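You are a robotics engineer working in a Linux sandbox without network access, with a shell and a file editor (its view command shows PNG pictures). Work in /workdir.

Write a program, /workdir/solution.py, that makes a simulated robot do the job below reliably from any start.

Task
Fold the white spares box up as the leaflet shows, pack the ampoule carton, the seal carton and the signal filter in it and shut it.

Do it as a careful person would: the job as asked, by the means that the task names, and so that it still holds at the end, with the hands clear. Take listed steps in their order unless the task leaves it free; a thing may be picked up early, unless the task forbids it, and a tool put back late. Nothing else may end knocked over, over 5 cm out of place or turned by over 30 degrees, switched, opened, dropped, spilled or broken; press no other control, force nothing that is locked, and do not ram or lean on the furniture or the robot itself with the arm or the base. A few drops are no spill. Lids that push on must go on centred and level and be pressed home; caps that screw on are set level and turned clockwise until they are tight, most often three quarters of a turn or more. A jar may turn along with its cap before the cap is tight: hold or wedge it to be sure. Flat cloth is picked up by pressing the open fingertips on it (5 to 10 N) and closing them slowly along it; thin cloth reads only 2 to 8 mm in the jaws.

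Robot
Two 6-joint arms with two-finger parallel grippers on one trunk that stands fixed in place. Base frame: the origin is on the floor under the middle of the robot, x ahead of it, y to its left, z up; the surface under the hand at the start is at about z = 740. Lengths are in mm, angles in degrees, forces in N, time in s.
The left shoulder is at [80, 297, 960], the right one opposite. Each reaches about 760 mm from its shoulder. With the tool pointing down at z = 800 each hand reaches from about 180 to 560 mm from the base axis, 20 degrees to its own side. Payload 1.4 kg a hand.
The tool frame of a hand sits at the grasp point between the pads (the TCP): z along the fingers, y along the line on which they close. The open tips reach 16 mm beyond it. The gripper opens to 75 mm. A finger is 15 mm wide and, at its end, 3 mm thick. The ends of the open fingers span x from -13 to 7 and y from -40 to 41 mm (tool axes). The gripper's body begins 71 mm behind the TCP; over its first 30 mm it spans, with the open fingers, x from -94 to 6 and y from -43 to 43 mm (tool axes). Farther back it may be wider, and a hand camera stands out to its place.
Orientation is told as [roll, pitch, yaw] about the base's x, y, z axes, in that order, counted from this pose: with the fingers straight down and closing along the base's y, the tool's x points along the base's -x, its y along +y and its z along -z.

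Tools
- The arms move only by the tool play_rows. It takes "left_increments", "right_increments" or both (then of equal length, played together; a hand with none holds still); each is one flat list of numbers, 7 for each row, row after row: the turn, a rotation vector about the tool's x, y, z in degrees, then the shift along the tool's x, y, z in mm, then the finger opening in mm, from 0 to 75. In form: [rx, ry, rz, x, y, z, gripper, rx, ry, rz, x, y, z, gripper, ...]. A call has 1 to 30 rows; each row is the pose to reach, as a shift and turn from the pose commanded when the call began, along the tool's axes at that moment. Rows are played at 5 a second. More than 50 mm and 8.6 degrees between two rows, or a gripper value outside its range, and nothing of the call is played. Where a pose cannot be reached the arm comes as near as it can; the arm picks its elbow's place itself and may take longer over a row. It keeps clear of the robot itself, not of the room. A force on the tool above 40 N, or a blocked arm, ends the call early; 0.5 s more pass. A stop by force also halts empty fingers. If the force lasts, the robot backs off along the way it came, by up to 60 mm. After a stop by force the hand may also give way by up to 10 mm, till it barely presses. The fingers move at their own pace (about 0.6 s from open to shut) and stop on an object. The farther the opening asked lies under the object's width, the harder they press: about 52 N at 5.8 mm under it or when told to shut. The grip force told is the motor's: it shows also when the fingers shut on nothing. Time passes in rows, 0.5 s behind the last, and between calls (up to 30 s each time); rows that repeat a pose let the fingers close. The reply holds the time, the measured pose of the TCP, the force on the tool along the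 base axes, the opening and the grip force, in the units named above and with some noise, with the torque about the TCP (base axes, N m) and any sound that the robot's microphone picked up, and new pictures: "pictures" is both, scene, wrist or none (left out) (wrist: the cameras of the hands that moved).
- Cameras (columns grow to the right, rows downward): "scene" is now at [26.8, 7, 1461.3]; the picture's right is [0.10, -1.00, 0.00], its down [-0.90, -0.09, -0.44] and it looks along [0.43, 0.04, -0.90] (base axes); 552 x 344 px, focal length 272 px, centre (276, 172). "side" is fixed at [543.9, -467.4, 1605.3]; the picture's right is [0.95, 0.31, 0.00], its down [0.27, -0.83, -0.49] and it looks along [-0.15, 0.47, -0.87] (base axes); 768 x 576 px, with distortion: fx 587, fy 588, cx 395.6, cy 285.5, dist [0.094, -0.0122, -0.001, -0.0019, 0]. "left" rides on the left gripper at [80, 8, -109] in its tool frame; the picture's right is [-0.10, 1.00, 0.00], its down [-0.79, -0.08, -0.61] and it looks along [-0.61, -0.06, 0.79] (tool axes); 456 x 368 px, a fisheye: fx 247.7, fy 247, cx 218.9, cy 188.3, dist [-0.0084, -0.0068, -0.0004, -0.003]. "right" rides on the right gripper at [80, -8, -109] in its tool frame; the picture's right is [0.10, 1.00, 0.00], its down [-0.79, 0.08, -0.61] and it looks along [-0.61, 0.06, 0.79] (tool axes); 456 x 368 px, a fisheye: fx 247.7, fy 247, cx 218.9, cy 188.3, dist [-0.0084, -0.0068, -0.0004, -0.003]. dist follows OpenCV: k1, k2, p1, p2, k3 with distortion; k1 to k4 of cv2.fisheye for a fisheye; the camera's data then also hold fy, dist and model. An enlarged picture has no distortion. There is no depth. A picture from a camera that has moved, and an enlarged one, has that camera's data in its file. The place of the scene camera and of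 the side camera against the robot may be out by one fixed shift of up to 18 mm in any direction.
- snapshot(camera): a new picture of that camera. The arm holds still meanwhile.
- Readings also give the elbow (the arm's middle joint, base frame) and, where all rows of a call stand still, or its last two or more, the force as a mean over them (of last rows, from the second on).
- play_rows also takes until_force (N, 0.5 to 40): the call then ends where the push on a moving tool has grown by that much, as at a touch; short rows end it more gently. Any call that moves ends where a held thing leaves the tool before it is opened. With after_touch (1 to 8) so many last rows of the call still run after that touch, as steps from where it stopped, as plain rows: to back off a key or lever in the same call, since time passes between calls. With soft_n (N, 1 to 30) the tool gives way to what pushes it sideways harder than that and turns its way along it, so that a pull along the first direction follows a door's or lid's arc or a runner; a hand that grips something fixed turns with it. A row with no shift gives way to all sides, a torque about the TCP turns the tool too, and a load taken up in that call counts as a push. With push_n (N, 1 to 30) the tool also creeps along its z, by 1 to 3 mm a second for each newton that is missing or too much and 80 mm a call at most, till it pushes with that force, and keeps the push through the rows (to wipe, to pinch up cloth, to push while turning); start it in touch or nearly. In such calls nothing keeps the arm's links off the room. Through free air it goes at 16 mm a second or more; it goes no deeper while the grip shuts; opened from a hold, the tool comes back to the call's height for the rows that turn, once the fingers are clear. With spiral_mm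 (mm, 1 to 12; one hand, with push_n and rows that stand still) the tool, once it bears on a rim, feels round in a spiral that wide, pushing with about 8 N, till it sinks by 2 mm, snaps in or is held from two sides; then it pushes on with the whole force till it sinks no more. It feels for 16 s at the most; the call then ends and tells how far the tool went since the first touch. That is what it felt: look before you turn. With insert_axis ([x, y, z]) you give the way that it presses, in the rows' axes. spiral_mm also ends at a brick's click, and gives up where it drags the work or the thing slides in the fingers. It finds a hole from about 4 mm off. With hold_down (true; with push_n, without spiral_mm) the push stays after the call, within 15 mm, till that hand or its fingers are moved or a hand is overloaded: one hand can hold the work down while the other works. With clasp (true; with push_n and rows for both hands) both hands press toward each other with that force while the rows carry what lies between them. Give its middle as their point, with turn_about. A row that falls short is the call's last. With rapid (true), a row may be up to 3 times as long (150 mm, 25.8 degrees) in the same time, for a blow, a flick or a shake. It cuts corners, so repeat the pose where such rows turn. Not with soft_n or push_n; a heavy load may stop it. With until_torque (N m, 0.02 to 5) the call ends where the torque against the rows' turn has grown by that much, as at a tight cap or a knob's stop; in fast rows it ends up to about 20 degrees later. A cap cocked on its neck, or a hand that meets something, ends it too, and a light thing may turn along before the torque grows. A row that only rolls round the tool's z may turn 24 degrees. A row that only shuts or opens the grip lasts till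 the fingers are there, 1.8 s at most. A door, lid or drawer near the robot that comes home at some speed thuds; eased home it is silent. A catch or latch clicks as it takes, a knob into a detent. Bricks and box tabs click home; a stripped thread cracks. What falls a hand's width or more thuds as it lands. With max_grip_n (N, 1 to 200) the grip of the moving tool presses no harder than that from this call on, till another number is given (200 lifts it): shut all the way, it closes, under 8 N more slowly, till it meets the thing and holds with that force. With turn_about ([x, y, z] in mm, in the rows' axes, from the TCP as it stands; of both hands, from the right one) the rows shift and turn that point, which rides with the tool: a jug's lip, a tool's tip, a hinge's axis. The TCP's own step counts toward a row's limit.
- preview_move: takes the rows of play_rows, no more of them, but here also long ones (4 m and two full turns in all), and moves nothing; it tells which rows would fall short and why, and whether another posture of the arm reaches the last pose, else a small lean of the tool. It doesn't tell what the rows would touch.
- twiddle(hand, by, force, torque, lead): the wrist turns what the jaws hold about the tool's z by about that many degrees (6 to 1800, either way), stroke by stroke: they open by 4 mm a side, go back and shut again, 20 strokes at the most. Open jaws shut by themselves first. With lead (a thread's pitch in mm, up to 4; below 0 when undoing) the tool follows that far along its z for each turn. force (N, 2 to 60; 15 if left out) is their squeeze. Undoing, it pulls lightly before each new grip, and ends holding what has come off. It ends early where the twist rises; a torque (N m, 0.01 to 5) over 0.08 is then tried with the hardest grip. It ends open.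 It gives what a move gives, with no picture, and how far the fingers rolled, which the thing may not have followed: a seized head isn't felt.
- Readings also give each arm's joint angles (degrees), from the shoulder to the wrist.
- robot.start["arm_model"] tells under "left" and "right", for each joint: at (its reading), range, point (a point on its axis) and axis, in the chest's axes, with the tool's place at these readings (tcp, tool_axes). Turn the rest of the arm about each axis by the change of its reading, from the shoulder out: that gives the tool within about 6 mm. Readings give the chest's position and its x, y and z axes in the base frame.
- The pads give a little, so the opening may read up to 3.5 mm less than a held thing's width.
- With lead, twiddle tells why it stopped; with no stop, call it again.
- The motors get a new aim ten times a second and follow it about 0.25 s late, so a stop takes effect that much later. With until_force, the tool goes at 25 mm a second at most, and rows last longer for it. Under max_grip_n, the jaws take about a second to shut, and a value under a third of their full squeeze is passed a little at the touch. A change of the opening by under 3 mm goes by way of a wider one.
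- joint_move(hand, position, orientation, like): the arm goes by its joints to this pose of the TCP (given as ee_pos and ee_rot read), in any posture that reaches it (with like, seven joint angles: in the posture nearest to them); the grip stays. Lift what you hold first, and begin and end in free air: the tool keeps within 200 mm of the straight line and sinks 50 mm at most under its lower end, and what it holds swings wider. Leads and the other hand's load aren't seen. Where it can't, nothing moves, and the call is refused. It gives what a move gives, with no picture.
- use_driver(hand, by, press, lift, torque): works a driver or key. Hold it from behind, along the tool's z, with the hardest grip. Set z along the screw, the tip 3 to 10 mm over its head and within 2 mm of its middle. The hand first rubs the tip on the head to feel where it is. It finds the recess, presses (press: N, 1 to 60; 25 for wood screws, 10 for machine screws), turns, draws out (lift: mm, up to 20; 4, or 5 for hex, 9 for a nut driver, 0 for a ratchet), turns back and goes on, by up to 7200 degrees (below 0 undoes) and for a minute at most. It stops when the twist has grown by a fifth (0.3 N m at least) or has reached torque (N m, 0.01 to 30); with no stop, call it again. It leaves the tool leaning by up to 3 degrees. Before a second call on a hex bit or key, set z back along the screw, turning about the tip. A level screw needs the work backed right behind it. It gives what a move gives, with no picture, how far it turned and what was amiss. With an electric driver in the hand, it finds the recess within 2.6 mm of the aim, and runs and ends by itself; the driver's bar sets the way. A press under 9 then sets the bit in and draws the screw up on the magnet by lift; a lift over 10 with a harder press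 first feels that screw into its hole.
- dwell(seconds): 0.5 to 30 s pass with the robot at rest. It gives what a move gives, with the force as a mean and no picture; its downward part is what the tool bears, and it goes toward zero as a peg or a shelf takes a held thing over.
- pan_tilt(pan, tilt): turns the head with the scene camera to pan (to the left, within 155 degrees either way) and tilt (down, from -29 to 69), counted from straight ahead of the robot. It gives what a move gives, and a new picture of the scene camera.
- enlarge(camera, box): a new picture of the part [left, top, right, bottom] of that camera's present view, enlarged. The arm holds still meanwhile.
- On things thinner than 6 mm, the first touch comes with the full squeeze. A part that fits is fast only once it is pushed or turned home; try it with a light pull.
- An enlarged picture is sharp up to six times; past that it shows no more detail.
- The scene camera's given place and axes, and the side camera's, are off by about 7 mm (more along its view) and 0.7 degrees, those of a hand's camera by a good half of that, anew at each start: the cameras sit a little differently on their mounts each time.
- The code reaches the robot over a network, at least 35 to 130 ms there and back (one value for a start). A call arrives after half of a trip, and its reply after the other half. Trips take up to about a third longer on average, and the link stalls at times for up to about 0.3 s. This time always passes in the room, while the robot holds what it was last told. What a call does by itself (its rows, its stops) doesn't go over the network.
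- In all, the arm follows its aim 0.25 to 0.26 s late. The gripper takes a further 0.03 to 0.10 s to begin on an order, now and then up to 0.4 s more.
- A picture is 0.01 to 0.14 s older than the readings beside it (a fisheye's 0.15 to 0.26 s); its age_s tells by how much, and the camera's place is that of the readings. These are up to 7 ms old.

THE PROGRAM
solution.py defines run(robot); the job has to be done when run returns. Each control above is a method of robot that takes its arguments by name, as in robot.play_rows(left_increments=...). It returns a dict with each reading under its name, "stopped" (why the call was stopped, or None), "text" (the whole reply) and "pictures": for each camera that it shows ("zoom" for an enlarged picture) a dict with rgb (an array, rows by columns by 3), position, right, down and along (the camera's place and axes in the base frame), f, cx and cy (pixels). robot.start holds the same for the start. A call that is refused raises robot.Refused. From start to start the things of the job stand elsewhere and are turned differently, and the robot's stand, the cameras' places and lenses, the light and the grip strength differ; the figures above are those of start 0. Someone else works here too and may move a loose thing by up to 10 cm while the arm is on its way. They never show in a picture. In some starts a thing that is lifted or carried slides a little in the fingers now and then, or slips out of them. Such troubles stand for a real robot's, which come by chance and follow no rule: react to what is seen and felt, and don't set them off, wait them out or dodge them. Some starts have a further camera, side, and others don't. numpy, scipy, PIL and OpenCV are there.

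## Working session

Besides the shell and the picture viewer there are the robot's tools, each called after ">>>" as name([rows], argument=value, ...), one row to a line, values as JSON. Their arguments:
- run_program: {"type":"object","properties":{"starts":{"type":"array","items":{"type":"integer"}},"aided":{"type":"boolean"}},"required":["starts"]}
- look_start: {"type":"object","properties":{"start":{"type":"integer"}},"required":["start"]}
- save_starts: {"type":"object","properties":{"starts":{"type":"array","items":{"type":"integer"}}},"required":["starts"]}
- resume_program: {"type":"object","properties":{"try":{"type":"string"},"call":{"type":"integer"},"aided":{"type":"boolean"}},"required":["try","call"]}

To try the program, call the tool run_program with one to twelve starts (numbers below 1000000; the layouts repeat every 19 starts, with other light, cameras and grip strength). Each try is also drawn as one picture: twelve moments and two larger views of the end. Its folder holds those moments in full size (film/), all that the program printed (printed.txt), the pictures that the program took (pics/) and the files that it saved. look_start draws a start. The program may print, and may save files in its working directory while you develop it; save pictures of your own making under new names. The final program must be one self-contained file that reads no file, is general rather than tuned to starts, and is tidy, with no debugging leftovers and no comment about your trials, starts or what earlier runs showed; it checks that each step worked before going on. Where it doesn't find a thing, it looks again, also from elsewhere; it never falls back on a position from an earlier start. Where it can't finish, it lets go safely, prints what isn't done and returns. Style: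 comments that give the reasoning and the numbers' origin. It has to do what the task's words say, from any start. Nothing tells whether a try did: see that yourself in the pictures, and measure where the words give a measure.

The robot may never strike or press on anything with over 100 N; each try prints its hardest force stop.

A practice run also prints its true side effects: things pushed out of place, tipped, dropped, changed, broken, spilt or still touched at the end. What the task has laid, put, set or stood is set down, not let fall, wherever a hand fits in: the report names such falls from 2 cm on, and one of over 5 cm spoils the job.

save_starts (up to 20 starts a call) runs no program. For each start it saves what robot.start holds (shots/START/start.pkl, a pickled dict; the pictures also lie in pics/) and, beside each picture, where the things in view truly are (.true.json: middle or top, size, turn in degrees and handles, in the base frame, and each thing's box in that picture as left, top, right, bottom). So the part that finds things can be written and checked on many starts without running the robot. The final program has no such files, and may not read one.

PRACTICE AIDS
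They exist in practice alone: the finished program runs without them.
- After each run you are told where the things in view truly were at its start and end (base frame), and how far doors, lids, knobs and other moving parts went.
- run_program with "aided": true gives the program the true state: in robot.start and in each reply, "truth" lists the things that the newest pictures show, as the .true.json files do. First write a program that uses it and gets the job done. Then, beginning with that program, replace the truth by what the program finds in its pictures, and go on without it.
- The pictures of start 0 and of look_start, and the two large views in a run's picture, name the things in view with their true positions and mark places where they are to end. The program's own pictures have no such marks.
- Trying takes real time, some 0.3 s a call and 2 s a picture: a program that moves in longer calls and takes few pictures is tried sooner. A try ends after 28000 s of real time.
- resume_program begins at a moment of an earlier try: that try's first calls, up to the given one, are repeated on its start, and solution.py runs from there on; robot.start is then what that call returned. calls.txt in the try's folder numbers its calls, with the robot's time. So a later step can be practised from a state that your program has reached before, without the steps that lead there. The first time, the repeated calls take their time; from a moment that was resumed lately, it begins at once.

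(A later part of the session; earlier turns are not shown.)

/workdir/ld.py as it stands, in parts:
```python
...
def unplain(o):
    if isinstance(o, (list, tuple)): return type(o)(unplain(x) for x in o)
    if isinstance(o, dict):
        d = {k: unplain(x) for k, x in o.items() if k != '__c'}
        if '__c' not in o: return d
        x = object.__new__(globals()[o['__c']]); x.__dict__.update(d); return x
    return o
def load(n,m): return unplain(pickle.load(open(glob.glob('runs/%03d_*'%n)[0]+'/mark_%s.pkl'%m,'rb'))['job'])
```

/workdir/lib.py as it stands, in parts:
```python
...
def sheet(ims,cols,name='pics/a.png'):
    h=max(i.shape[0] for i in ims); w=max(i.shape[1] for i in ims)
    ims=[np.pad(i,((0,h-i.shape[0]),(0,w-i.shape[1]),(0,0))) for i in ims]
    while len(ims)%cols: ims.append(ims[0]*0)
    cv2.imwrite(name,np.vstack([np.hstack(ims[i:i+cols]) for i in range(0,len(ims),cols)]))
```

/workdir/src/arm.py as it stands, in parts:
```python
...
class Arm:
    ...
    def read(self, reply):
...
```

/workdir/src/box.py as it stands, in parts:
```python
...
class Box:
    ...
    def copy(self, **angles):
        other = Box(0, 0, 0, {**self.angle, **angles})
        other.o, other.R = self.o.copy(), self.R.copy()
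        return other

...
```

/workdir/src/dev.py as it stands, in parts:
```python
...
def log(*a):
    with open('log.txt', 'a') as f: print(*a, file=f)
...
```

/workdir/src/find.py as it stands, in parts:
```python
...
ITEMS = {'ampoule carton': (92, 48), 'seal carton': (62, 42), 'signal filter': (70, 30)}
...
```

```bash
cd /workdir; cat src/fold.py src/dev.py
```

```text
# ---------------------------------------------------------------- folding a panel that lies on the table
def panel_length(name):
    _, at, way, outline = PANELS[name]
    return max(np.dot(np.subtract(corner, at), way) for corner in outline)


class Astride:
    """Poses of a hand that stands astride a crease: one fingertip on the parent panel, the other beyond the panel."""

    def __init__(self, box, name, along, turned):
        _, at, way, _ = PANELS[name]
        self.inward = -box.R @ [*way, 0]
        self.normal = box.R[:, 2]
        self.axis = np.cross(self.normal, self.inward)
        self.crease = box(*at, 0) + along * self.axis
        self.upright = tool_axes(-self.normal, turned * self.axis)
        self.inner = np.sign(self.upright[:, 1] @ self.inward)

    def pose(self, place, height, lean, gap, press=0, shove=0, share=0, outer=False, twist=0):
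        """The inner fingertip's back (or the outer one's pad) at this distance inside the crease and this height.

        The hand leans inward, presses down and shoves inward; `share` of that goes through the outer fingertip.
        """
        at = [0, self.inner * (-gap / 2 if outer else gap / 2 + 3), 16]
        R = rv(twist * self.normal) @ rv(lean * self.axis) @ self.upright
        pose = touching(self.crease + place * self.inward + height * self.normal, R, gap, at, shove * self.inward - press * UP)
        return pose.but(at=np.array([0, self.inner * (gap / 2 + 1.5) * (1 - 2 * share), 16]))

    def measured(self, arm, outer=False):
        d = arm.point([0, self.inner * (-arm.gap / 2 if outer else arm.gap / 2 + 3), 16]) - self.crease
        return d @ self.inward, d @ self.normal, np.degrees(np.arcsin(-arm.R[:, 2] @ self.inward))


def squeeze_gap(length, place, lean, angle):
    """The gap at which the outer finger holds a panel at this angle, the inner fingertip's back standing at `place`."""
    inner = place * cos(lean) - 3 * sin(lean) - 3
    if angle - lean < 90:       # the pad bears on the panel's edge
        return inner + length * cos(angle - lean) + 1.5 * sin(lean) + 1.5 * sin(angle - lean)
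    return ((place - 3 * cos(lean)) * sin(angle) + 3 * sin(lean) * cos(angle) + 1.5 * cos(angle) + 1.5) / sin(angle - lean)


class Folder(Sight):
    def land(self, arm, astride, place, lean, press, share=0):
        """Set the open hand down, the inner fingertip at this place. Tells where it got to."""
        rig = self.rig
        rig.must(arm, astride.pose(place, 14, lean, 75), astride.pose(place, 9, lean, 75), speed=60)
        rig.settle(arm)
        rig.must(arm, astride.pose(place, CARD, lean, 75), astride.pose(place, CARD, lean, 75, 6, 0, share),
                 astride.pose(place, CARD, lean, 75, press, 0, share), speed=40)
        arm.trim = np.zeros(3)
        state(self, 'land %.1f' % place, arm, astride, self.name)  # DEV
        return astride.measured(arm)[0]

    def pinch(self, arm, astride, name, squeeze):
        """Land astride a low panel and close on its edge, by steps so that the jaws do not strike it."""
        length, now = panel_length(name), self.box.angle[name]
        # At -2.3 degrees the outer fingertip is on the table while the inner one is on the card.
        lean, share = (-2.5, 0.4) if now < 5 else (-1, 0)
        place = self.land(arm, astride, (66 if now < 3 else 70.5) - length * cos(now), lean, 25, share)
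        for gap in squeeze_gap(length, place, lean, now) + 0.2 - 3.2 * np.arange(1, 5):
            self.rig.play({arm: [astride.pose(place, CARD, lean + k, gap, 25, 3, 0.8 * share) for k in (0.1, 0, 0.1)]}, max_grip_n=squeeze)
            state(self, ' shut %.1f' % gap, arm, astride, name)  # DEV
            if arm.grip > 5:
                return place, lean
        raise Trouble('the jaws found no edge')

    def prise(self, arm, astride, name):
        """Raise a panel that lies flat or nearly so: pinch its edge against the parent panel and lean the hand over.

        The edge meets the pad too squarely to slide on it, so friction lifts it, and the fingers only keep hold of it.
        """
        length, now = panel_length(name), self.box.angle[name]
        place, first = self.pinch(arm, astride, name, 15)
        depth = length * sin(now - first) - place * sin(first)
        leans = np.linspace(first, 29, 23)
        gaps = np.array([squeeze_gap(length, place, lean, lean + np.degrees(np.arcsin((depth + place * sin(lean)) / length))) for lean in leans])
        # The jaws keep ahead of the edge, the less so the more the press itself, acting askew, closes them.
        gaps = np.minimum.accumulate(np.minimum(arm.gap + gaps - gaps[0] - np.interp(leans, [0, 12, 30], [2.8, 2.2, 1.0]), arm.goal.gap))
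        if not self.rig.play({arm: [astride.pose(place, CARD, lean, gap, 25 - lean / 12, 5) for lean, gap in zip(leans[1:], gaps[1:])]}):
            raise Trouble('the pinch was stopped')
        state(self, ' roll %.1f' % arm.goal.gap, arm, astride, name)  # DEV

    def coax(self, arm, astride, name):
        """Raise a panel that stands a little: pinch it and twist the hand to and fro about the inner fingertip.

        While the pad slides along the edge, friction no longer keeps the edge from climbing it.
        """
        length, now = panel_length(name), self.box.angle[name]
        place, lean = self.pinch(arm, astride, name, 12)
        upright = arm.gap - length * (cos(now) - cos(85))
        for _ in range(8):
            gap = max(upright - 3, arm.gap - (7 if arm.grip > 5 else 10))
            rows = [astride.pose(place, CARD, lean, arm.gap, 25, 3, twist=13 * t).but(gap=gap) for t in (0.5, 1, 0.5, 0, -0.5, -1, -0.5, 0)]
            if not self.rig.play({arm: rows}):
                raise Trouble('the pinch was stopped')
            state(self, ' twist %.1f' % gap, arm, astride, name)  # DEV
            if arm.gap < upright:
                break

    def let_go(self, arm, astride):
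        """Open by steps with the inner fingertip still down, so that the spring of the card cannot throw the blank."""
        place, _, lean = astride.measured(arm)
        opening = [astride.pose(place, CARD, lean, min(75, arm.gap + more), press) for more, press in ((8, 16), (20, 14), (35, 12), (75, 8))]
        self.rig.play({arm: opening + self.rig.line(opening[-1], astride.pose(place, CARD, 8, 75, 8), astride.pose(place, 12, 4, 75))},
                      max_grip_n=200)

    def fold_on(self, arm, astride, name, angle):
        """Fold a panel that is already raised farther, to this angle if it goes."""
        rig, length, now = self.rig, panel_length(name), self.box.angle[name]
        place = self.land(arm, astride, min(length + 8, 74 - length * cos(now) - 1.5 * sin(now)), 1, 22)
        poses = [arm.goal]
        for fold in np.arange(now, angle + 0.5):
            # From 120 degrees on the outer fingertip rides on the panel, at three quarters of its length.
            ridden = np.degrees(np.arctan2(0.75 * length * sin(fold), place - 3 + 0.75 * length * cos(fold)))
            lean = min(np.clip((fold - 80) * 0.65, 2, 33), ridden)
            gap = max(0, squeeze_gap(length, place, lean, fold) - 1.5)
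            pose = astride.pose(place, CARD, lean, gap, 24 - lean / 5, np.interp(fold, [now, now + 30, 140], [2, 5, 3]),
                                np.interp(fold, [70, 130, 170], [0, 0.35, 0.85]))
            if gap < poses[-1].gap - 3.2:
                poses.append(pose)
        rows = rig.line(*poses, pose.but(gap=poses[-1].gap), spin=30)
        if not rig.play({arm: rows + rows[-1:] * 3}, max_grip_n=30):
            raise Trouble('the fold was stopped')
        state(self, ' fold %.0f gap %.1f' % (angle, arm.goal.gap), arm, astride, name)  # DEV

    def withdraw(self, arm):
        """After a stop: open, draw back along the fingers, stand the hand upright and lift it."""
        arm.trim = np.zeros(3)
        self.rig.go(arm, Pose(arm.p - 8 * arm.R[:, 2], arm.R, 75), Pose(arm.p + 25 * UP, tool_axes(-UP, arm.R[:, 0]), 75), max_grip_n=200)
        self.rig.travel(arm, arm.goal.raised(50), height=0)

    def crease(self, arm, name, along, turned, rest):
        """Fold a flat panel over so far that it springs back to rest at this angle."""
        over, above, stalled = 15 + rest / 0.6, False, False
        self.name = name  # DEV
        for _ in range(10):
            if self.box.angle[name] > rest - 3:
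                break
            if not above:
                self.rig.travel(arm, Astride(self.box, name, along, turned).pose(15, 55, 0, 75))
                self.look(arm)
            now, above, astride = self.box.angle[name], True, Astride(self.box, name, along, turned)
            try:
                if now < 13 or stalled:
                    self.prise(arm, astride, name)
                elif now < 36:
                    self.coax(arm, astride, name)
                else:
                    self.fold_on(arm, astride, name, over)
                self.let_go(arm, astride)
            except Trouble:
                self.withdraw(arm)
                above = False
            self.look(arm, {name: (max(0, now - 6), 110)})
            stalled = not stalled and 13 <= now < 25 and self.box.angle[name] < now + 3
            if now >= 60:
                over = min(175, over + (rest - self.box.angle[name]) / 0.6)
        self.rig.go(arm, arm.goal.raised(70))


# ---------------------------------------------------------------- DEV
import pickle, base64
np.set_printoptions(precision=1, suppress=True, linewidth=220)
def log(*a):
    with open('log.txt', 'a') as f: print(*a, file=f)
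LONG = {'side-':'left side','side+':'right side','front ear-':'left front ear','front ear+':'right front ear','back ear-':'left back ear','back ear+':'right back ear','front':'front wall','top':'wall top','inner':'inner wall','back':'back wall','lid':'lid','wing-':'left lid wing','wing+':'right lid wing','flap':'lid flap'}
SHORT = {k: k.replace('front ear','fe').replace('back ear','be').replace('side','s').replace('wing','w').replace('front','fw').replace('inner','iw').replace('back','bw').replace('flap','fl') for k in LONG}
class Count:
    last = {}; clock = 0; truth = {}; pics = 0
    def __init__(s, robot, n=0): s._r = robot; s.n = n
    def __getattr__(s, k):
        f = getattr(s._r, k)
        if k in ('start', 'Refused'): return f
        def call(**kw):
            s.n += 1; r = f(**kw); Count.clock = r.get('clock', Count.clock)
            Count.truth = {t['name'].replace('white spares box ', ''): t for t in r.get('truth') or []} or Count.truth
            for l in r['text'].split('\n'):
                if l and not l.startswith(('clock', 'left_', 'right_', 'chest', 'head', 'stops so far', 'left joints', 'right joints', 'taken', 'waited')) and 'of its own' not in l: log('    >', k, l[:200])
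            return r
        return call
def T(names=None):
    t = Count.truth; b = t.get('white spares box')
    return ' '.join('%s=%.0f' % (SHORT[k], t[v]['now']) for k, v in LONG.items() if v in t and (k in names if names else abs(t[v]['now']) >= 1)) + (' | %d %d %d y%d t%d' % (*b['centre'], b['yaw'], b['tilt']) if b else '')
def state(job, tag, arm, astride, name):
    log(name, tag, 't%.0f' % Count.clock, np.array(astride.measured(arm)), 'N %.0f Fe %.0f' % (arm.force[2], arm.force @ astride.inward), 'g', arm.gap, arm.grip, 'lag %.0f' % np.linalg.norm(arm.sent[0] - arm.told[0]), T([name]).split(' y')[0][:-4])
def hand(job, tag, arm, at=TIP):
    log(tag, arm.name[0], 't%.0f' % Count.clock, job.box.local(arm.point(at)), 'F', arm.force @ job.box.R, 'g', arm.gap, arm.grip, T())
def draw(view, box, S=2):
    im = view.rgb[..., ::-1].copy(); im[view.hidden > 0] = im[view.hidden > 0] // 2 + np.uint8([40, 0, 0])
    im = cv2.resize(im, None, fx=S, fy=S, interpolation=cv2.INTER_CUBIC)
    _, _, px, n, _ = visible_edges(view, box)
    if len(px):
        ok = steps(view, px, n, 1)[1].max(1) > STEP
        for p, o in zip(px, ok): cv2.circle(im, tuple(np.round(((p + .5) * S - .5) * 16).astype(int).tolist()), 16, (0, 200, 0) if o else (0, 0, 255), -1, cv2.LINE_AA, 4)
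    return im
def seen(job, views, error):
    b = job.box; Count.pics += 1
    ims = [draw(v, b) for v in views]; ims = [cv2.resize(i, (i.shape[1] * 600 // i.shape[0], 600), interpolation=cv2.INTER_AREA) for i in ims]
    cv2.imwrite('fit%03d.jpg' % Count.pics, np.hstack(ims))
    with open('views.pkl', 'ab') as f: pickle.dump((Count.pics, [{k: x for k, x in v.__dict__.items() if k != 'level'} for v in views], b.__dict__, Count.truth), f)
    log('  look%d' % Count.pics, *['%d/%d' % support(v, b, reach=1) for v in views], b.o - [0, 0, TABLE], 'y%.1f' % b.yaw, ' '.join('%s=%.0f' % (SHORT[k], a) + ('?' if error[k] > 2 else '') for k, a in b.angle.items() if abs(a) >= 1), '  TRUE', T())
def zoom(job, P, w=110, cam='scene'):
    c = job.rig.robot.snapshot(camera=cam)['pictures'][cam]; v = View(c); (u, r), w = v.project(np.array(P, float)), 2 * w * c['f'] / np.linalg.norm(P - v.p)
    job.rig.robot.enlarge(camera=cam, box=[int(u - w), int(r - w * .62), int(u + w), int(r + w * .62)]); job.rig.call('dwell', seconds=.5)
def plain(o):
    if isinstance(o, (list, tuple)): return type(o)(plain(x) for x in o)
    if isinstance(o, dict): return {k: plain(x) for k, x in o.items()}
    if type(o).__name__ in globals() and isinstance(globals()[type(o).__name__], type) and hasattr(o, '__dict__'):
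        return {'__c': type(o).__name__, **{k: plain(x) for k, x in o.__dict__.items() if k != 'robot' and not isinstance(x, Count)}}
    return o
def unplain(o):
    if isinstance(o, (list, tuple)): return type(o)(unplain(x) for x in o)
    if isinstance(o, dict):
        d = {k: unplain(x) for k, x in o.items() if k != '__c'}
        if '__c' not in o: return d
        x = object.__new__(globals()[o['__c']]); x.__dict__.update(d); return x
    return o
def mark(job, name):
    with open('mark_%s.pkl' % name, 'wb') as f: pickle.dump(dict(n=job.rig.robot.n, t=Count.clock, job=plain(job)), f)
    log('MARK', name, job.rig.robot.n, Count.clock)
def staged(robot, cls, stages):
    robot = Count(robot); skip = None
    if RESUME:
        skip, d = RESUME[0], pickle.loads(base64.b64decode(RESUME[1]))
        robot.n = d['n']; job = unplain(d['job']); job.__class__ = cls; job.rig.robot = robot
        if abs(robot.start['clock'] - d.get('t', robot.start['clock'])) > 1.5:
            for a in job.rig.arms: a.read(robot.start); a.sent, a.in_step, a.goal = a.told, False, Pose(a.p, a.R, a.gap)
    else: job = cls(robot)
    for f in stages:
        if skip and f.__name__ != skip: continue
        if not skip: mark(job, f.__name__)
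        skip = None
        f(job)
    mark(job, 'end')
```

```bash
cd /workdir; cat exp.py; echo ------; cat t_b.py; echo -----; cat lib.py ld.py sv.py t_sv.py mont.py lg l2
```

```text
def carry(J,a,u,v,yaw0,x,y,yaw):
    F=J.box; G=Box(x,y,yaw,F.angle); R=rv([0,0,yaw0])@DOWN; rig=J.rig
    rig.travel(a,Pose(F(u,v,85),F.R@R,45)); rig.go(a,Pose(F(u,v,38),F.R@R,45),Pose(F(u,v,38),F.R@R,0))
    rig.go(a,Pose(G(u,v,40),G.R@R,0),Pose(G(u,v,38),G.R@R,0),speed=80); rig.go(a,a.goal.but(gap=45)); rig.go(a,a.goal.raised(70)); J.box=G; J.look(a)
def s_cal(J):
    J.survey(); log(J.box.o,J.box.yaw,T())
    for a in J.rig.arms: J.calibrate(a)
    J.watch(J.rig.arms[0])
def s_near(J): J.crease(J.rig.arms[1],'side-',-35,-1,82)
def s_far(J):
    R=J.rig.arms[1]
    carry(J,R,-101.5,0,90,350,-80,0)
    J.crease(R,'side+',50,1,82)
def press(J,a,u,v,R,gap,N=20):
    P=touching(J.box(u,v,CARD),R,gap); J.rig.travel(a,P.raised(15)); J.rig.must(a,P,P.but(push=-N*UP),speed=60)
def release(J,a):
    J.rig.must(a,a.goal.raised(3),a.goal.raised(100))
def ear(J,a,name,yaw0):
    su,sv=(1 if name[-1]=='+' else -1),(1 if name[0]=='b' else -1); rig=J.rig; side='side'+name[-1]
    def pose(phi,h,g,upright=True):
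        B=J.box.copy(**{name:phi}); 
        if upright: B.angle[side]=88
        p=B.point(name,su*141,sv*111); p[2]=TABLE+h
        P=Pose(p,B.R@rv(UP*(yaw0+su*sv*phi))@DOWN,g)
        mid=a.joints(Pose(p,B.R@rv(UP*(yaw0+su*sv*75))@DOWN,g))[0][5]; q=a.joints(P)[0][5]; q=mid+(q-mid+180)%360-180
        miss=q-np.clip(q,a.limits[5,0]+4,a.limits[5,1]-4)
        return P.but(R=rv(-miss*a.sense[5]*P.R[:,2])@P.R,gap=max(g,(10+abs(miss)) if abs(miss)>4 else 0))
    rig.travel(a,pose(0,110,55)); J.look(a,{name:(-24,20)})
    p0=J.box.angle[name]
    log(name,'room',[(round(J.room(a,pose(p,44,0))),round(pose(p,44,0).gap)) for p in (p0,20,50,100,150)])
    rig.must(a,pose(p0,70,55,False),pose(p0,44,55,False))
    rig.play({a:[pose(p,44,0) for p in np.linspace(p0,155,23)]+[pose(155,44,0)]*5}); hand(J,name,a)
    rig.play({a:[pose(p,44,0) for p in np.arange(150,79,-7.5)]+[pose(82,44,30)]*2+[pose(82,70,30),pose(82,100,30),pose(82,130,30)]})
    J.look(a,{name:(-24,110)})
def s_ears(J):
    L,R=J.rig.arms
    carry(J,R,101.5,0,90,372,-70,0); J.rig.travel(R,R.park()); B=J.box
    press(J,L,0,170,B.R@rv([0,0,-90])@DOWN,75,15)
    ear(J,R,'front ear-',-90); ear(J,R,'front ear+',90)
    J.rig.travel(R,R.park()); release(J,L); J.rig.travel(L,L.park()); B=J.box
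    press(J,R,0,-160,B.R@rv([10,0,0])@rv([0,0,90])@DOWN,75,15)
    ear(J,L,'back ear-',90); ear(J,L,'back ear+',-90)
    release(J,R); J.rig.travel(R,R.park())
def s_front(J):
    L,R=J.rig.arms; rig=J.rig; B=J.box; U=-20
    def pose(v,h,lean,g,F=(0,0,0)): return touching(J.box(U,v,h),J.box.R@rv([-lean,0,0])@DOWN,g,[0,g/2+1.5,16],J.box.R@F)
    grip=Pose(B(-103,-20,36),B.R@rv([0,0,-90])@DOWN,40)
    rig.travel(R,pose(-215,10,-35,0)); rig.travel(L,grip.raised(50)); rig.must(L,grip,grip.but(gap=0)); rig.must(L,grip.but(gap=0).raised(40))
    hand(J,'lifted',L); zoom(J,B(0,-70,40),160)
    rig.must(R,pose(-160,8,-35,0)); hand(J,'wedge',R)
    rig.must(L,grip.but(gap=0).raised(3),grip.raised(3),grip.raised(70)); hand(J,'down',L)
    press(J,L,U,30,B.R@rv([-30,0,0])@DOWN,0); J.look(R,{'front':(0,20)})
def s_roll(J):
    L,R=J.rig.arms; rig=J.rig; B=J.box; U=-20
    def pose(v,h,lean,g,F=(0,0,0)): return touching(J.box(U,v,h),J.box.R@rv([-lean,0,0])@DOWN,g,[0,g/2+1.5,16],J.box.R@F)
    def step(tag,*poses,z=0):
        ok=rig.go(R,*poses,speed=60); hand(J,tag,R,[0,R.gap/2+1.5,16])
        if z or not ok: zoom(J,B(0,-70,40),130)
        if not ok: raise Trouble(tag)
    arc=lambda t,g,r=80,F=3: pose(-81.5-r*cos(t),r*sin(t),-35,g,F*np.array([0,sin(t),cos(t)]))
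    step('under',arc(14,0,F=0),arc(30,0),arc(45,0),arc(60,0,F=3),arc(75,75,80,3),pose(-81,85,-35,75,(0,4,0)),pose(-62,76,-32,75,(0,3,-3)),pose(-48,60,-28,60,(0,1,-5)),
         pose(-44,44,-24,45,(0,0,-6)),pose(-48,28,-8,38,(0,0,-5)),pose(-53,14,10,32,(0,0,-3)))
    def P(lean,w,g,N=2): return touching(J.box(U,-83+w/2,30),J.box.R@rv([-lean,0,0])@DOWN,g,[0,0,-2],(0,0,-N))
    def do(tag,*poses,**k): rig.go(R,*poses,spin=15,**k); hand(J,tag,R,[0,R.gap/2+1.5,16])
    do('shut',P(10,20,0),P(10,20,0),max_grip_n=25)
    do('lift',P(2,14,0)); do('lift',P(-4,10,0),P(-4,10,0))
    do('full',P(0,10,0),P(0,10,0),max_grip_n=200)
    for k in range(2):
        if R.gap>9.6: do('chew',P(0,10,R.gap+4),P(5,10,R.gap+4),P(5,10,0),P(5,10,0),P(5,10,0),P(-2,10,0),P(-2,10,0))
    for l in (5,10,15,20): do('sink %d'%l,P(l,10,0,12))
    do('open',P(0,10,22),P(0,10,22),P(0,10,22))
    def Q(h,g,N=0): return Pose(J.box(U,-76,h+16),J.box.R@DOWN,g,-N*UP)
    do('up',Q(62,22),Q(62,0))
    for N in (5,15,28): rig.go(R,Q(52,0,N),speed=40); hand(J,'press',R)
    rig.go(R,Q(80,0)); hand(J,'off',R)
def run(robot): staged(robot,Folder,[s_cal,s_near,s_far,s_ears,s_front,s_roll])
------
def ear2(J,a,name,yaw0,hold):
    su,sv=(1 if name[-1]=='+' else -1),(1 if name[0]=='b' else -1); rig=J.rig; side='side'+name[-1]
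    def pose(phi,h,g):
        B=J.box.copy(**{name:phi}); p=B.point(name,su*141,sv*111); p[2]=TABLE+h
        return Pose(p,B.R@rv(UP*(yaw0+su*sv*phi))@DOWN,g)
    p0=J.box.angle[name]; rig.travel(a,pose(p0,110,40)); J.look(a); p0=J.box.angle[name]
    log(name,'room',[round(J.room(a,pose(p,44,0))) for p in (p0,100,160)])
    rig.must(a,pose(p0,70,40),pose(p0,44,40))
    rig.play({a:[pose(p,44,0) for p in np.linspace(p0,160,14)]+[pose(160,44,0)]*3}); hand(J,name,a); rig.call('dwell',seconds=hold)
    rig.play({a:[pose(p,44,0) for p in np.arange(150,85,-7.5)]+[pose(88,44,30)]*2+[pose(88,70,30),pose(88,100,30),pose(88,130,30)]})
    J.look(a,{name:(60,120)})
def s_e2(J):
    L,R=J.rig.arms; J.rig.travel(L,L.park()); carry(J,R,-101.5,0,90,365,-70,0); B=J.box
    P=touching(B(0,-78,51),B.R@rv([25,0,0])@DOWN,0); J.rig.travel(R,P.raised(15)); J.rig.must(R,P,P.but(push=-15*UP),speed=60)
    ear2(J,L,'back ear-',90,10); ear2(J,L,'back ear+',-90,10); release(J,R)
def lean(J,sv,v,h,tilt,g,upper,F=(0,0),u=0):
    # hand on the sv side of the box, its upper or lower fingertip at (v,h)
    return touching(J.box(u,v,h),J.box.R@rv([-sv*tilt,0,0])@DOWN,g,[0,sv*(-g/2 if upper else g/2),16],J.box.R@[0,*F])
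def s_back(J):
    L,R=J.rig.arms; rig=J.rig
    B=J.box; f=B.angle['flap']
    def pose(b,g,pull=0):
        ff=f-b/3; C=B.copy(back=b,flap=ff)
        return Pose(C.point('flap',0,282.7+30),B.R@rv([b+ff-90,0,0])@DOWN,g,pull*unit(C.point('lid',0,282.7)-B(0,81.5,0)),np.zeros(3))
    P=pose(0,30); rig.travel(L,P.but(p=P.p-45*P.R[:,2])); press(J,R,0,10,J.box.R@rv([25,0,0])@DOWN,0); rig.must(L,P,P.but(gap=0)); hand(J,'grip',L)
    log([round(J.room(L,pose(b,0,8))) for b in (0,30,55)])
    rig.must(L,*[pose(b,0,8) for b in (10,25,40,55,55,55)],spin=30); hand(J,'swing',L)
    rig.must(L,pose(40,0,3),pose(25,0)); P=L.goal; rig.must(L,P.but(gap=40),P.but(gap=40,p=P.p-50*P.R[:,2])); hand(J,'off',L)
    rig.must(L,lean(J,1,330,110,40,0,1),lean(J,1,320,16,55,0,1),speed=200)
    arc=lambda r,t,tilt,F=0: lean(J,1,83+r*cos(t),r*sin(t),tilt,0,1,(-F*sin(t),F*cos(t)))
    path=[arc(180,6,55,0),arc(160,22,55,1),arc(140,40,60,2),arc(100,55,60,3),arc(65,68,60,5),arc(42,80,60,8),arc(38,92,60,12)]
    log([round(J.room(L,p)) for p in path])
    for p in path: rig.must(L,p,speed=60); hand(J,'up',L)
    zoom(J,J.box(0,80,80),200); rig.call('dwell',seconds=10)
    rig.must(L,arc(40,75,60,3),arc(45,55,60),lean(J,1,200,40,60,0,1),speed=60); hand(J,'off',L); release(J,R); rig.travel(R,lean(J,-1,-140,40,60,0,0))
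    J.look(R,{'back':(30,80),'lid':(0,40)})
def s_shut(J):
    L,R=J.rig.arms; rig=J.rig
    def both(tag,l,r,**k):
        a,b=rig.line(L.goal,*l,speed=50,spin=15),rig.line(R.goal,*r,speed=50,spin=15); n=max(len(a),len(b))
        stretch=lambda rows:[rows[int(np.ceil((i+1)*len(rows)/n))-1] for i in range(n)]
        ok=rig.play({L:stretch(a),R:stretch(b)}); hand(J,tag,L,[0,L.gap/2,16]); log('    R',J.box.local(R.point([0,-R.gap/2,16])),J.box.local(R.point([0,R.gap/2,16])),R.force@J.box.R,R.gap)
        if not ok: raise Trouble(tag)
    l=lambda v,t,F=(0,0),g=60: lean(J,1,v,30,t,g,0,F)
    r=lambda v,F=0: lean(J,-1,v,35,65,0,0,(F,0))
    both('near',[l(200,60)],[r(-84)])
    both('push',[l(130,60,(-2,0))],[r(-83,2)]); both('push',[l(100,60,(-5,0))],[r(-83,5)]); both('push',[l(83,60,(-12,-2))],[r(-83,12)])
    for t in (52,45,40): both('turn',[l(83,t,(-12,-4))],[r(-83,12)])
    zoom(J,J.box(0,0,60),200)
    both('free',[l(83,40,(-2,-4))],[r(-83,2)]); rig.must(R,r(-140))
    J.look(R,{'back':(84,92),'lid':(50,85)})
def s_flap(J):
    L,R=J.rig.arms; rig=J.rig
    def both(tag,l,r,**k):
        a,b=rig.line(L.goal,*l,speed=30,spin=15),rig.line(R.goal,*r,speed=30,spin=15); n=max(len(a),len(b))
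        stretch=lambda rows:[rows[int(np.ceil((i+1)*len(rows)/n))-1] for i in range(n)]
        ok=rig.play({L:stretch(a),R:stretch(b)}); hand(J,tag,L,[0,L.gap/2,16]); log('    R',J.box.local(R.point([0,-R.gap/2,16])),J.box.local(R.point([0,R.gap/2,16])),R.force@J.box.R,R.gap)
        if not ok: raise Trouble(tag)
    l=lambda t,F: lean(J,1,83,28,t,60,0,(-F,-4))
    r=lambda v,h,F=(0,0): lean(J,-1,v,h,66,42,1,F)
    rig.must(R,r(-130,100),r(-102,106),speed=80); rig.settle(R)
    both('touch',[l(40,2)],[r(-87,89)]); both('push',[l(40,6)],[r(-76,80,(6,-1))]); both('push',[l(40,15)],[r(-66,76,(15,0))]); zoom(J,J.box(0,-60,60),130)
    both('down',[l(36,15)],[r(-66,65,(15,-3))]); both('down',[l(33,15)],[r(-66,56,(15,-4))])
    both('off',[l(33,3)],[r(-70,58,(3,0))]); rig.must(R,r(-100,62),r(-100,120)); hand(J,'free',R); zoom(J,J.box(0,-60,60),130)
    top=lambda h,N=0: lean(J,-1,-60,h,35,0,1,(0,-N))
    rig.must(R,top(100))
    for h,N in ((70,2),(60,4),(51,6),(51,14)): rig.must(R,top(h,N),speed=40); hand(J,'press',R)
    rig.must(L,l(33,0).but(p=l(33,0).p-25*l(33,0).R[:,2],push=np.zeros(3))); rig.must(L,L.goal.raised(80)); hand(J,'Loff',L)
    rig.must(R,top(53),top(90),speed=30); hand(J,'Roff',R); rig.must(R,R.goal.raised(80))
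    for k in range(3): rig.call('dwell',seconds=10); hand(J,'wait',R)
    zoom(J,J.box(0,0,40),160)
def run(robot): staged(robot,Folder,[s_e2,s_back,s_shut,s_flap])
-----
import cv2,pickle,sys,glob,time
import os; os.chdir('/workdir')
for f in ['kin','box','see','arm','find']+os.environ.get('SRC','').split(): exec(compile(open(f'src/{f}.py').read(),f,'exec'))
np.set_printoptions(precision=2,suppress=True,linewidth=200)
def draw(view,box,S=2):
    im=view.rgb[...,::-1].copy(); im[view.hidden>0]=im[view.hidden>0]//2+np.uint8([40,0,0])
    im=cv2.resize(im,None,fx=S,fy=S,interpolation=cv2.INTER_CUBIC)
    _,_,px,n,_=visible_edges(view,box)
    if len(px):
        ok=steps(view,px,n,1)[1].max(1)>STEP
        for p,o in zip(px,ok): cv2.circle(im,tuple(np.round(((p+.5)*S-.5)*16).astype(int).tolist()),16,(0,200,0) if o else (0,0,255),-1,cv2.LINE_AA,4)
    return im
def sheet(ims,cols,name='pics/a.png'):
    h=max(i.shape[0] for i in ims); w=max(i.shape[1] for i in ims)
    ims=[np.pad(i,((0,h-i.shape[0]),(0,w-i.shape[1]),(0,0))) for i in ims]
    while len(ims)%cols: ims.append(ims[0]*0)
    cv2.imwrite(name,np.vstack([np.hstack(ims[i:i+cols]) for i in range(0,len(ims),cols)]))
import os; os.environ['SRC']='job fold'
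exec(open('/workdir/lib.py').read())
def unplain(o):
    if isinstance(o, (list, tuple)): return type(o)(unplain(x) for x in o)
    if isinstance(o, dict):
        d = {k: unplain(x) for k, x in o.items() if k != '__c'}
        if '__c' not in o: return d
        x = object.__new__(globals()[o['__c']]); x.__dict__.update(d); return x
    return o
def load(n,m): return unplain(pickle.load(open(glob.glob('runs/%03d_*'%n)[0]+'/mark_%s.pkl'%m,'rb'))['job'])
exec(open('/workdir/ld.py').read())
import json,types
def start(n):
    st=pickle.load(open('shots/%d/start.pkl'%n,'rb')); rig=Rig(types.SimpleNamespace(start=st)); o={}
    for f in glob.glob('shots/%d/pics/*.true.json'%n):
        t=json.load(open(f)); t=t if isinstance(t,list) else t.get('things',t)
        for x in t: o[x['name']]=x
    return rig,rig.covered(View(st['pictures']['scene'],(12,0.7)),6),o
def run(robot):
    J=Folder(Count(robot)); rig=J.rig; out={}
    for a in rig.arms: rig.travel(a,a.park())
    rig.call('pan_tilt',pan=0,tilt=62); J.scene_error=np.zeros(3),np.eye(3)
    J.scene=v=J.scene_view(); T0=dict(Count.truth); out['full']=v.__dict__.copy(); out['truth']=T0
    for k in ITEMS:
        if k in T0: out[k]=J.scene_view(np.array(T0[k]['centre'],float),240).__dict__.copy()
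    for o in out.values(): o.pop('level',None)
    pickle.dump((out,plain(rig)),open('sv.pkl','wb'))
    rig.call('pan_tilt',pan=150,tilt=-29)
    for a in rig.arms: rig.travel(a,Pose(np.array([120,a.side*640.,1000]),tool_axes([0,a.side,-.1],UP),75))
import sys,glob,cv2,numpy as np
# usage: mont.py pattern cols [scale] [from] [to]  (of the newest run)
d=sorted(glob.glob('runs/*'),key=lambda s:(int(s.split('/')[1].split('_')[0]),s))[-1]
pat=sys.argv[1]
fs=sorted(glob.glob(pat if pat.startswith('runs') else d+'/'+pat)); cols=int(sys.argv[2]); sc=float(sys.argv[3]) if len(sys.argv)>3 else 1
if len(sys.argv)>4: fs=eval('fs['+sys.argv[4]+']') if ':' in sys.argv[4] else [fs[int(i)] for i in sys.argv[4].split(',')]
ims=[]
for f in fs:
    im=cv2.imread(f); h=int(344*sc); im=cv2.resize(im,(int(im.shape[1]*h/im.shape[0]),h),interpolation=cv2.INTER_AREA if sc<1 else cv2.INTER_CUBIC)
    cv2.putText(im,f.split('/')[-1][:-4],(3,14),0,0.5,(0,0,255),1); ims.append(im)
w=max(i.shape[1] for i in ims); ims=[np.pad(i,((0,0),(0,w-i.shape[1]),(0,0))) for i in ims]
while len(ims)%cols: ims.append(ims[0]*0)
cv2.imwrite('pics/a.png',np.vstack([np.hstack(ims[i:i+cols]) for i in range(0,len(ims),cols)]))
#!/bin/bash
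cd /workdir; d=$(ls -d runs/* | sort -t/ -k2 -n | tail -1); cat $(find $d -name log.txt)
#!/bin/bash
cd /workdir; ./lg | sed -E 's/(s-|s\+|fe-|fe\+|be-|be\+|fw|top|iw)=(8[0-9]|9[0-9]) //g' | cut -c1-250
```

```bash
cd /workdir; cat > sv2.py <<'E'
exec(open('/workdir/ld.py').read())
def V(d):
    v=object.__new__(View); v.__dict__.update({k:(x.copy() if hasattr(x,'copy') else x) for k,x in d.items()})
    blue=v.rgb[...,2].astype(np.float32); v.level=np.log(blue+0.1*np.percentile(blue,90)+1).astype(np.float32); return v
def survey(n):
    out,rig=pickle.load(open('runs/052_start%d/sv.pkl'%n,'rb'))
    return {k:(V(x) if k!='truth' else x) for k,x in out.items()},unplain(rig)
NS=[19,21,3,23,28,10,30,17,37]
E
python3 -c "
exec(open('sv2.py').read())
ims=[]
for n in NS:
    o,rig=survey(n); v=o['full']; im=v.rgb[...,::-1].copy(); im[v.hidden>0]=im[v.hidden>0]//2+np.uint8([40,0,0]); cv2.putText(im,str(n),(3,14),0,.5,(0,0,255)); ims.append(im)
sheet(ims,3)
ims=[]
for n in NS:
    o,rig=survey(n)
    for k in ITEMS:
        if k in o: ims.append(cv2.resize(o[k].rgb[...,::-1],(270,180),interpolation=cv2.INTER_AREA))
        else: ims.append(np.zeros((180,270,3),np.uint8))
sheet(ims,6,'pics/b.png'); print(o[k].rgb.shape, o['truth'][k])
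"
```

```text
(344, 552, 3) {'name': 'signal filter', 'centre': [365.0, 234.0, 750.0], 'size': [94.0, 30.0, 20.0], 'yaw': 18.0, 'tilt': 0, 'foot_top_z': [740.0, 760.0]}
```

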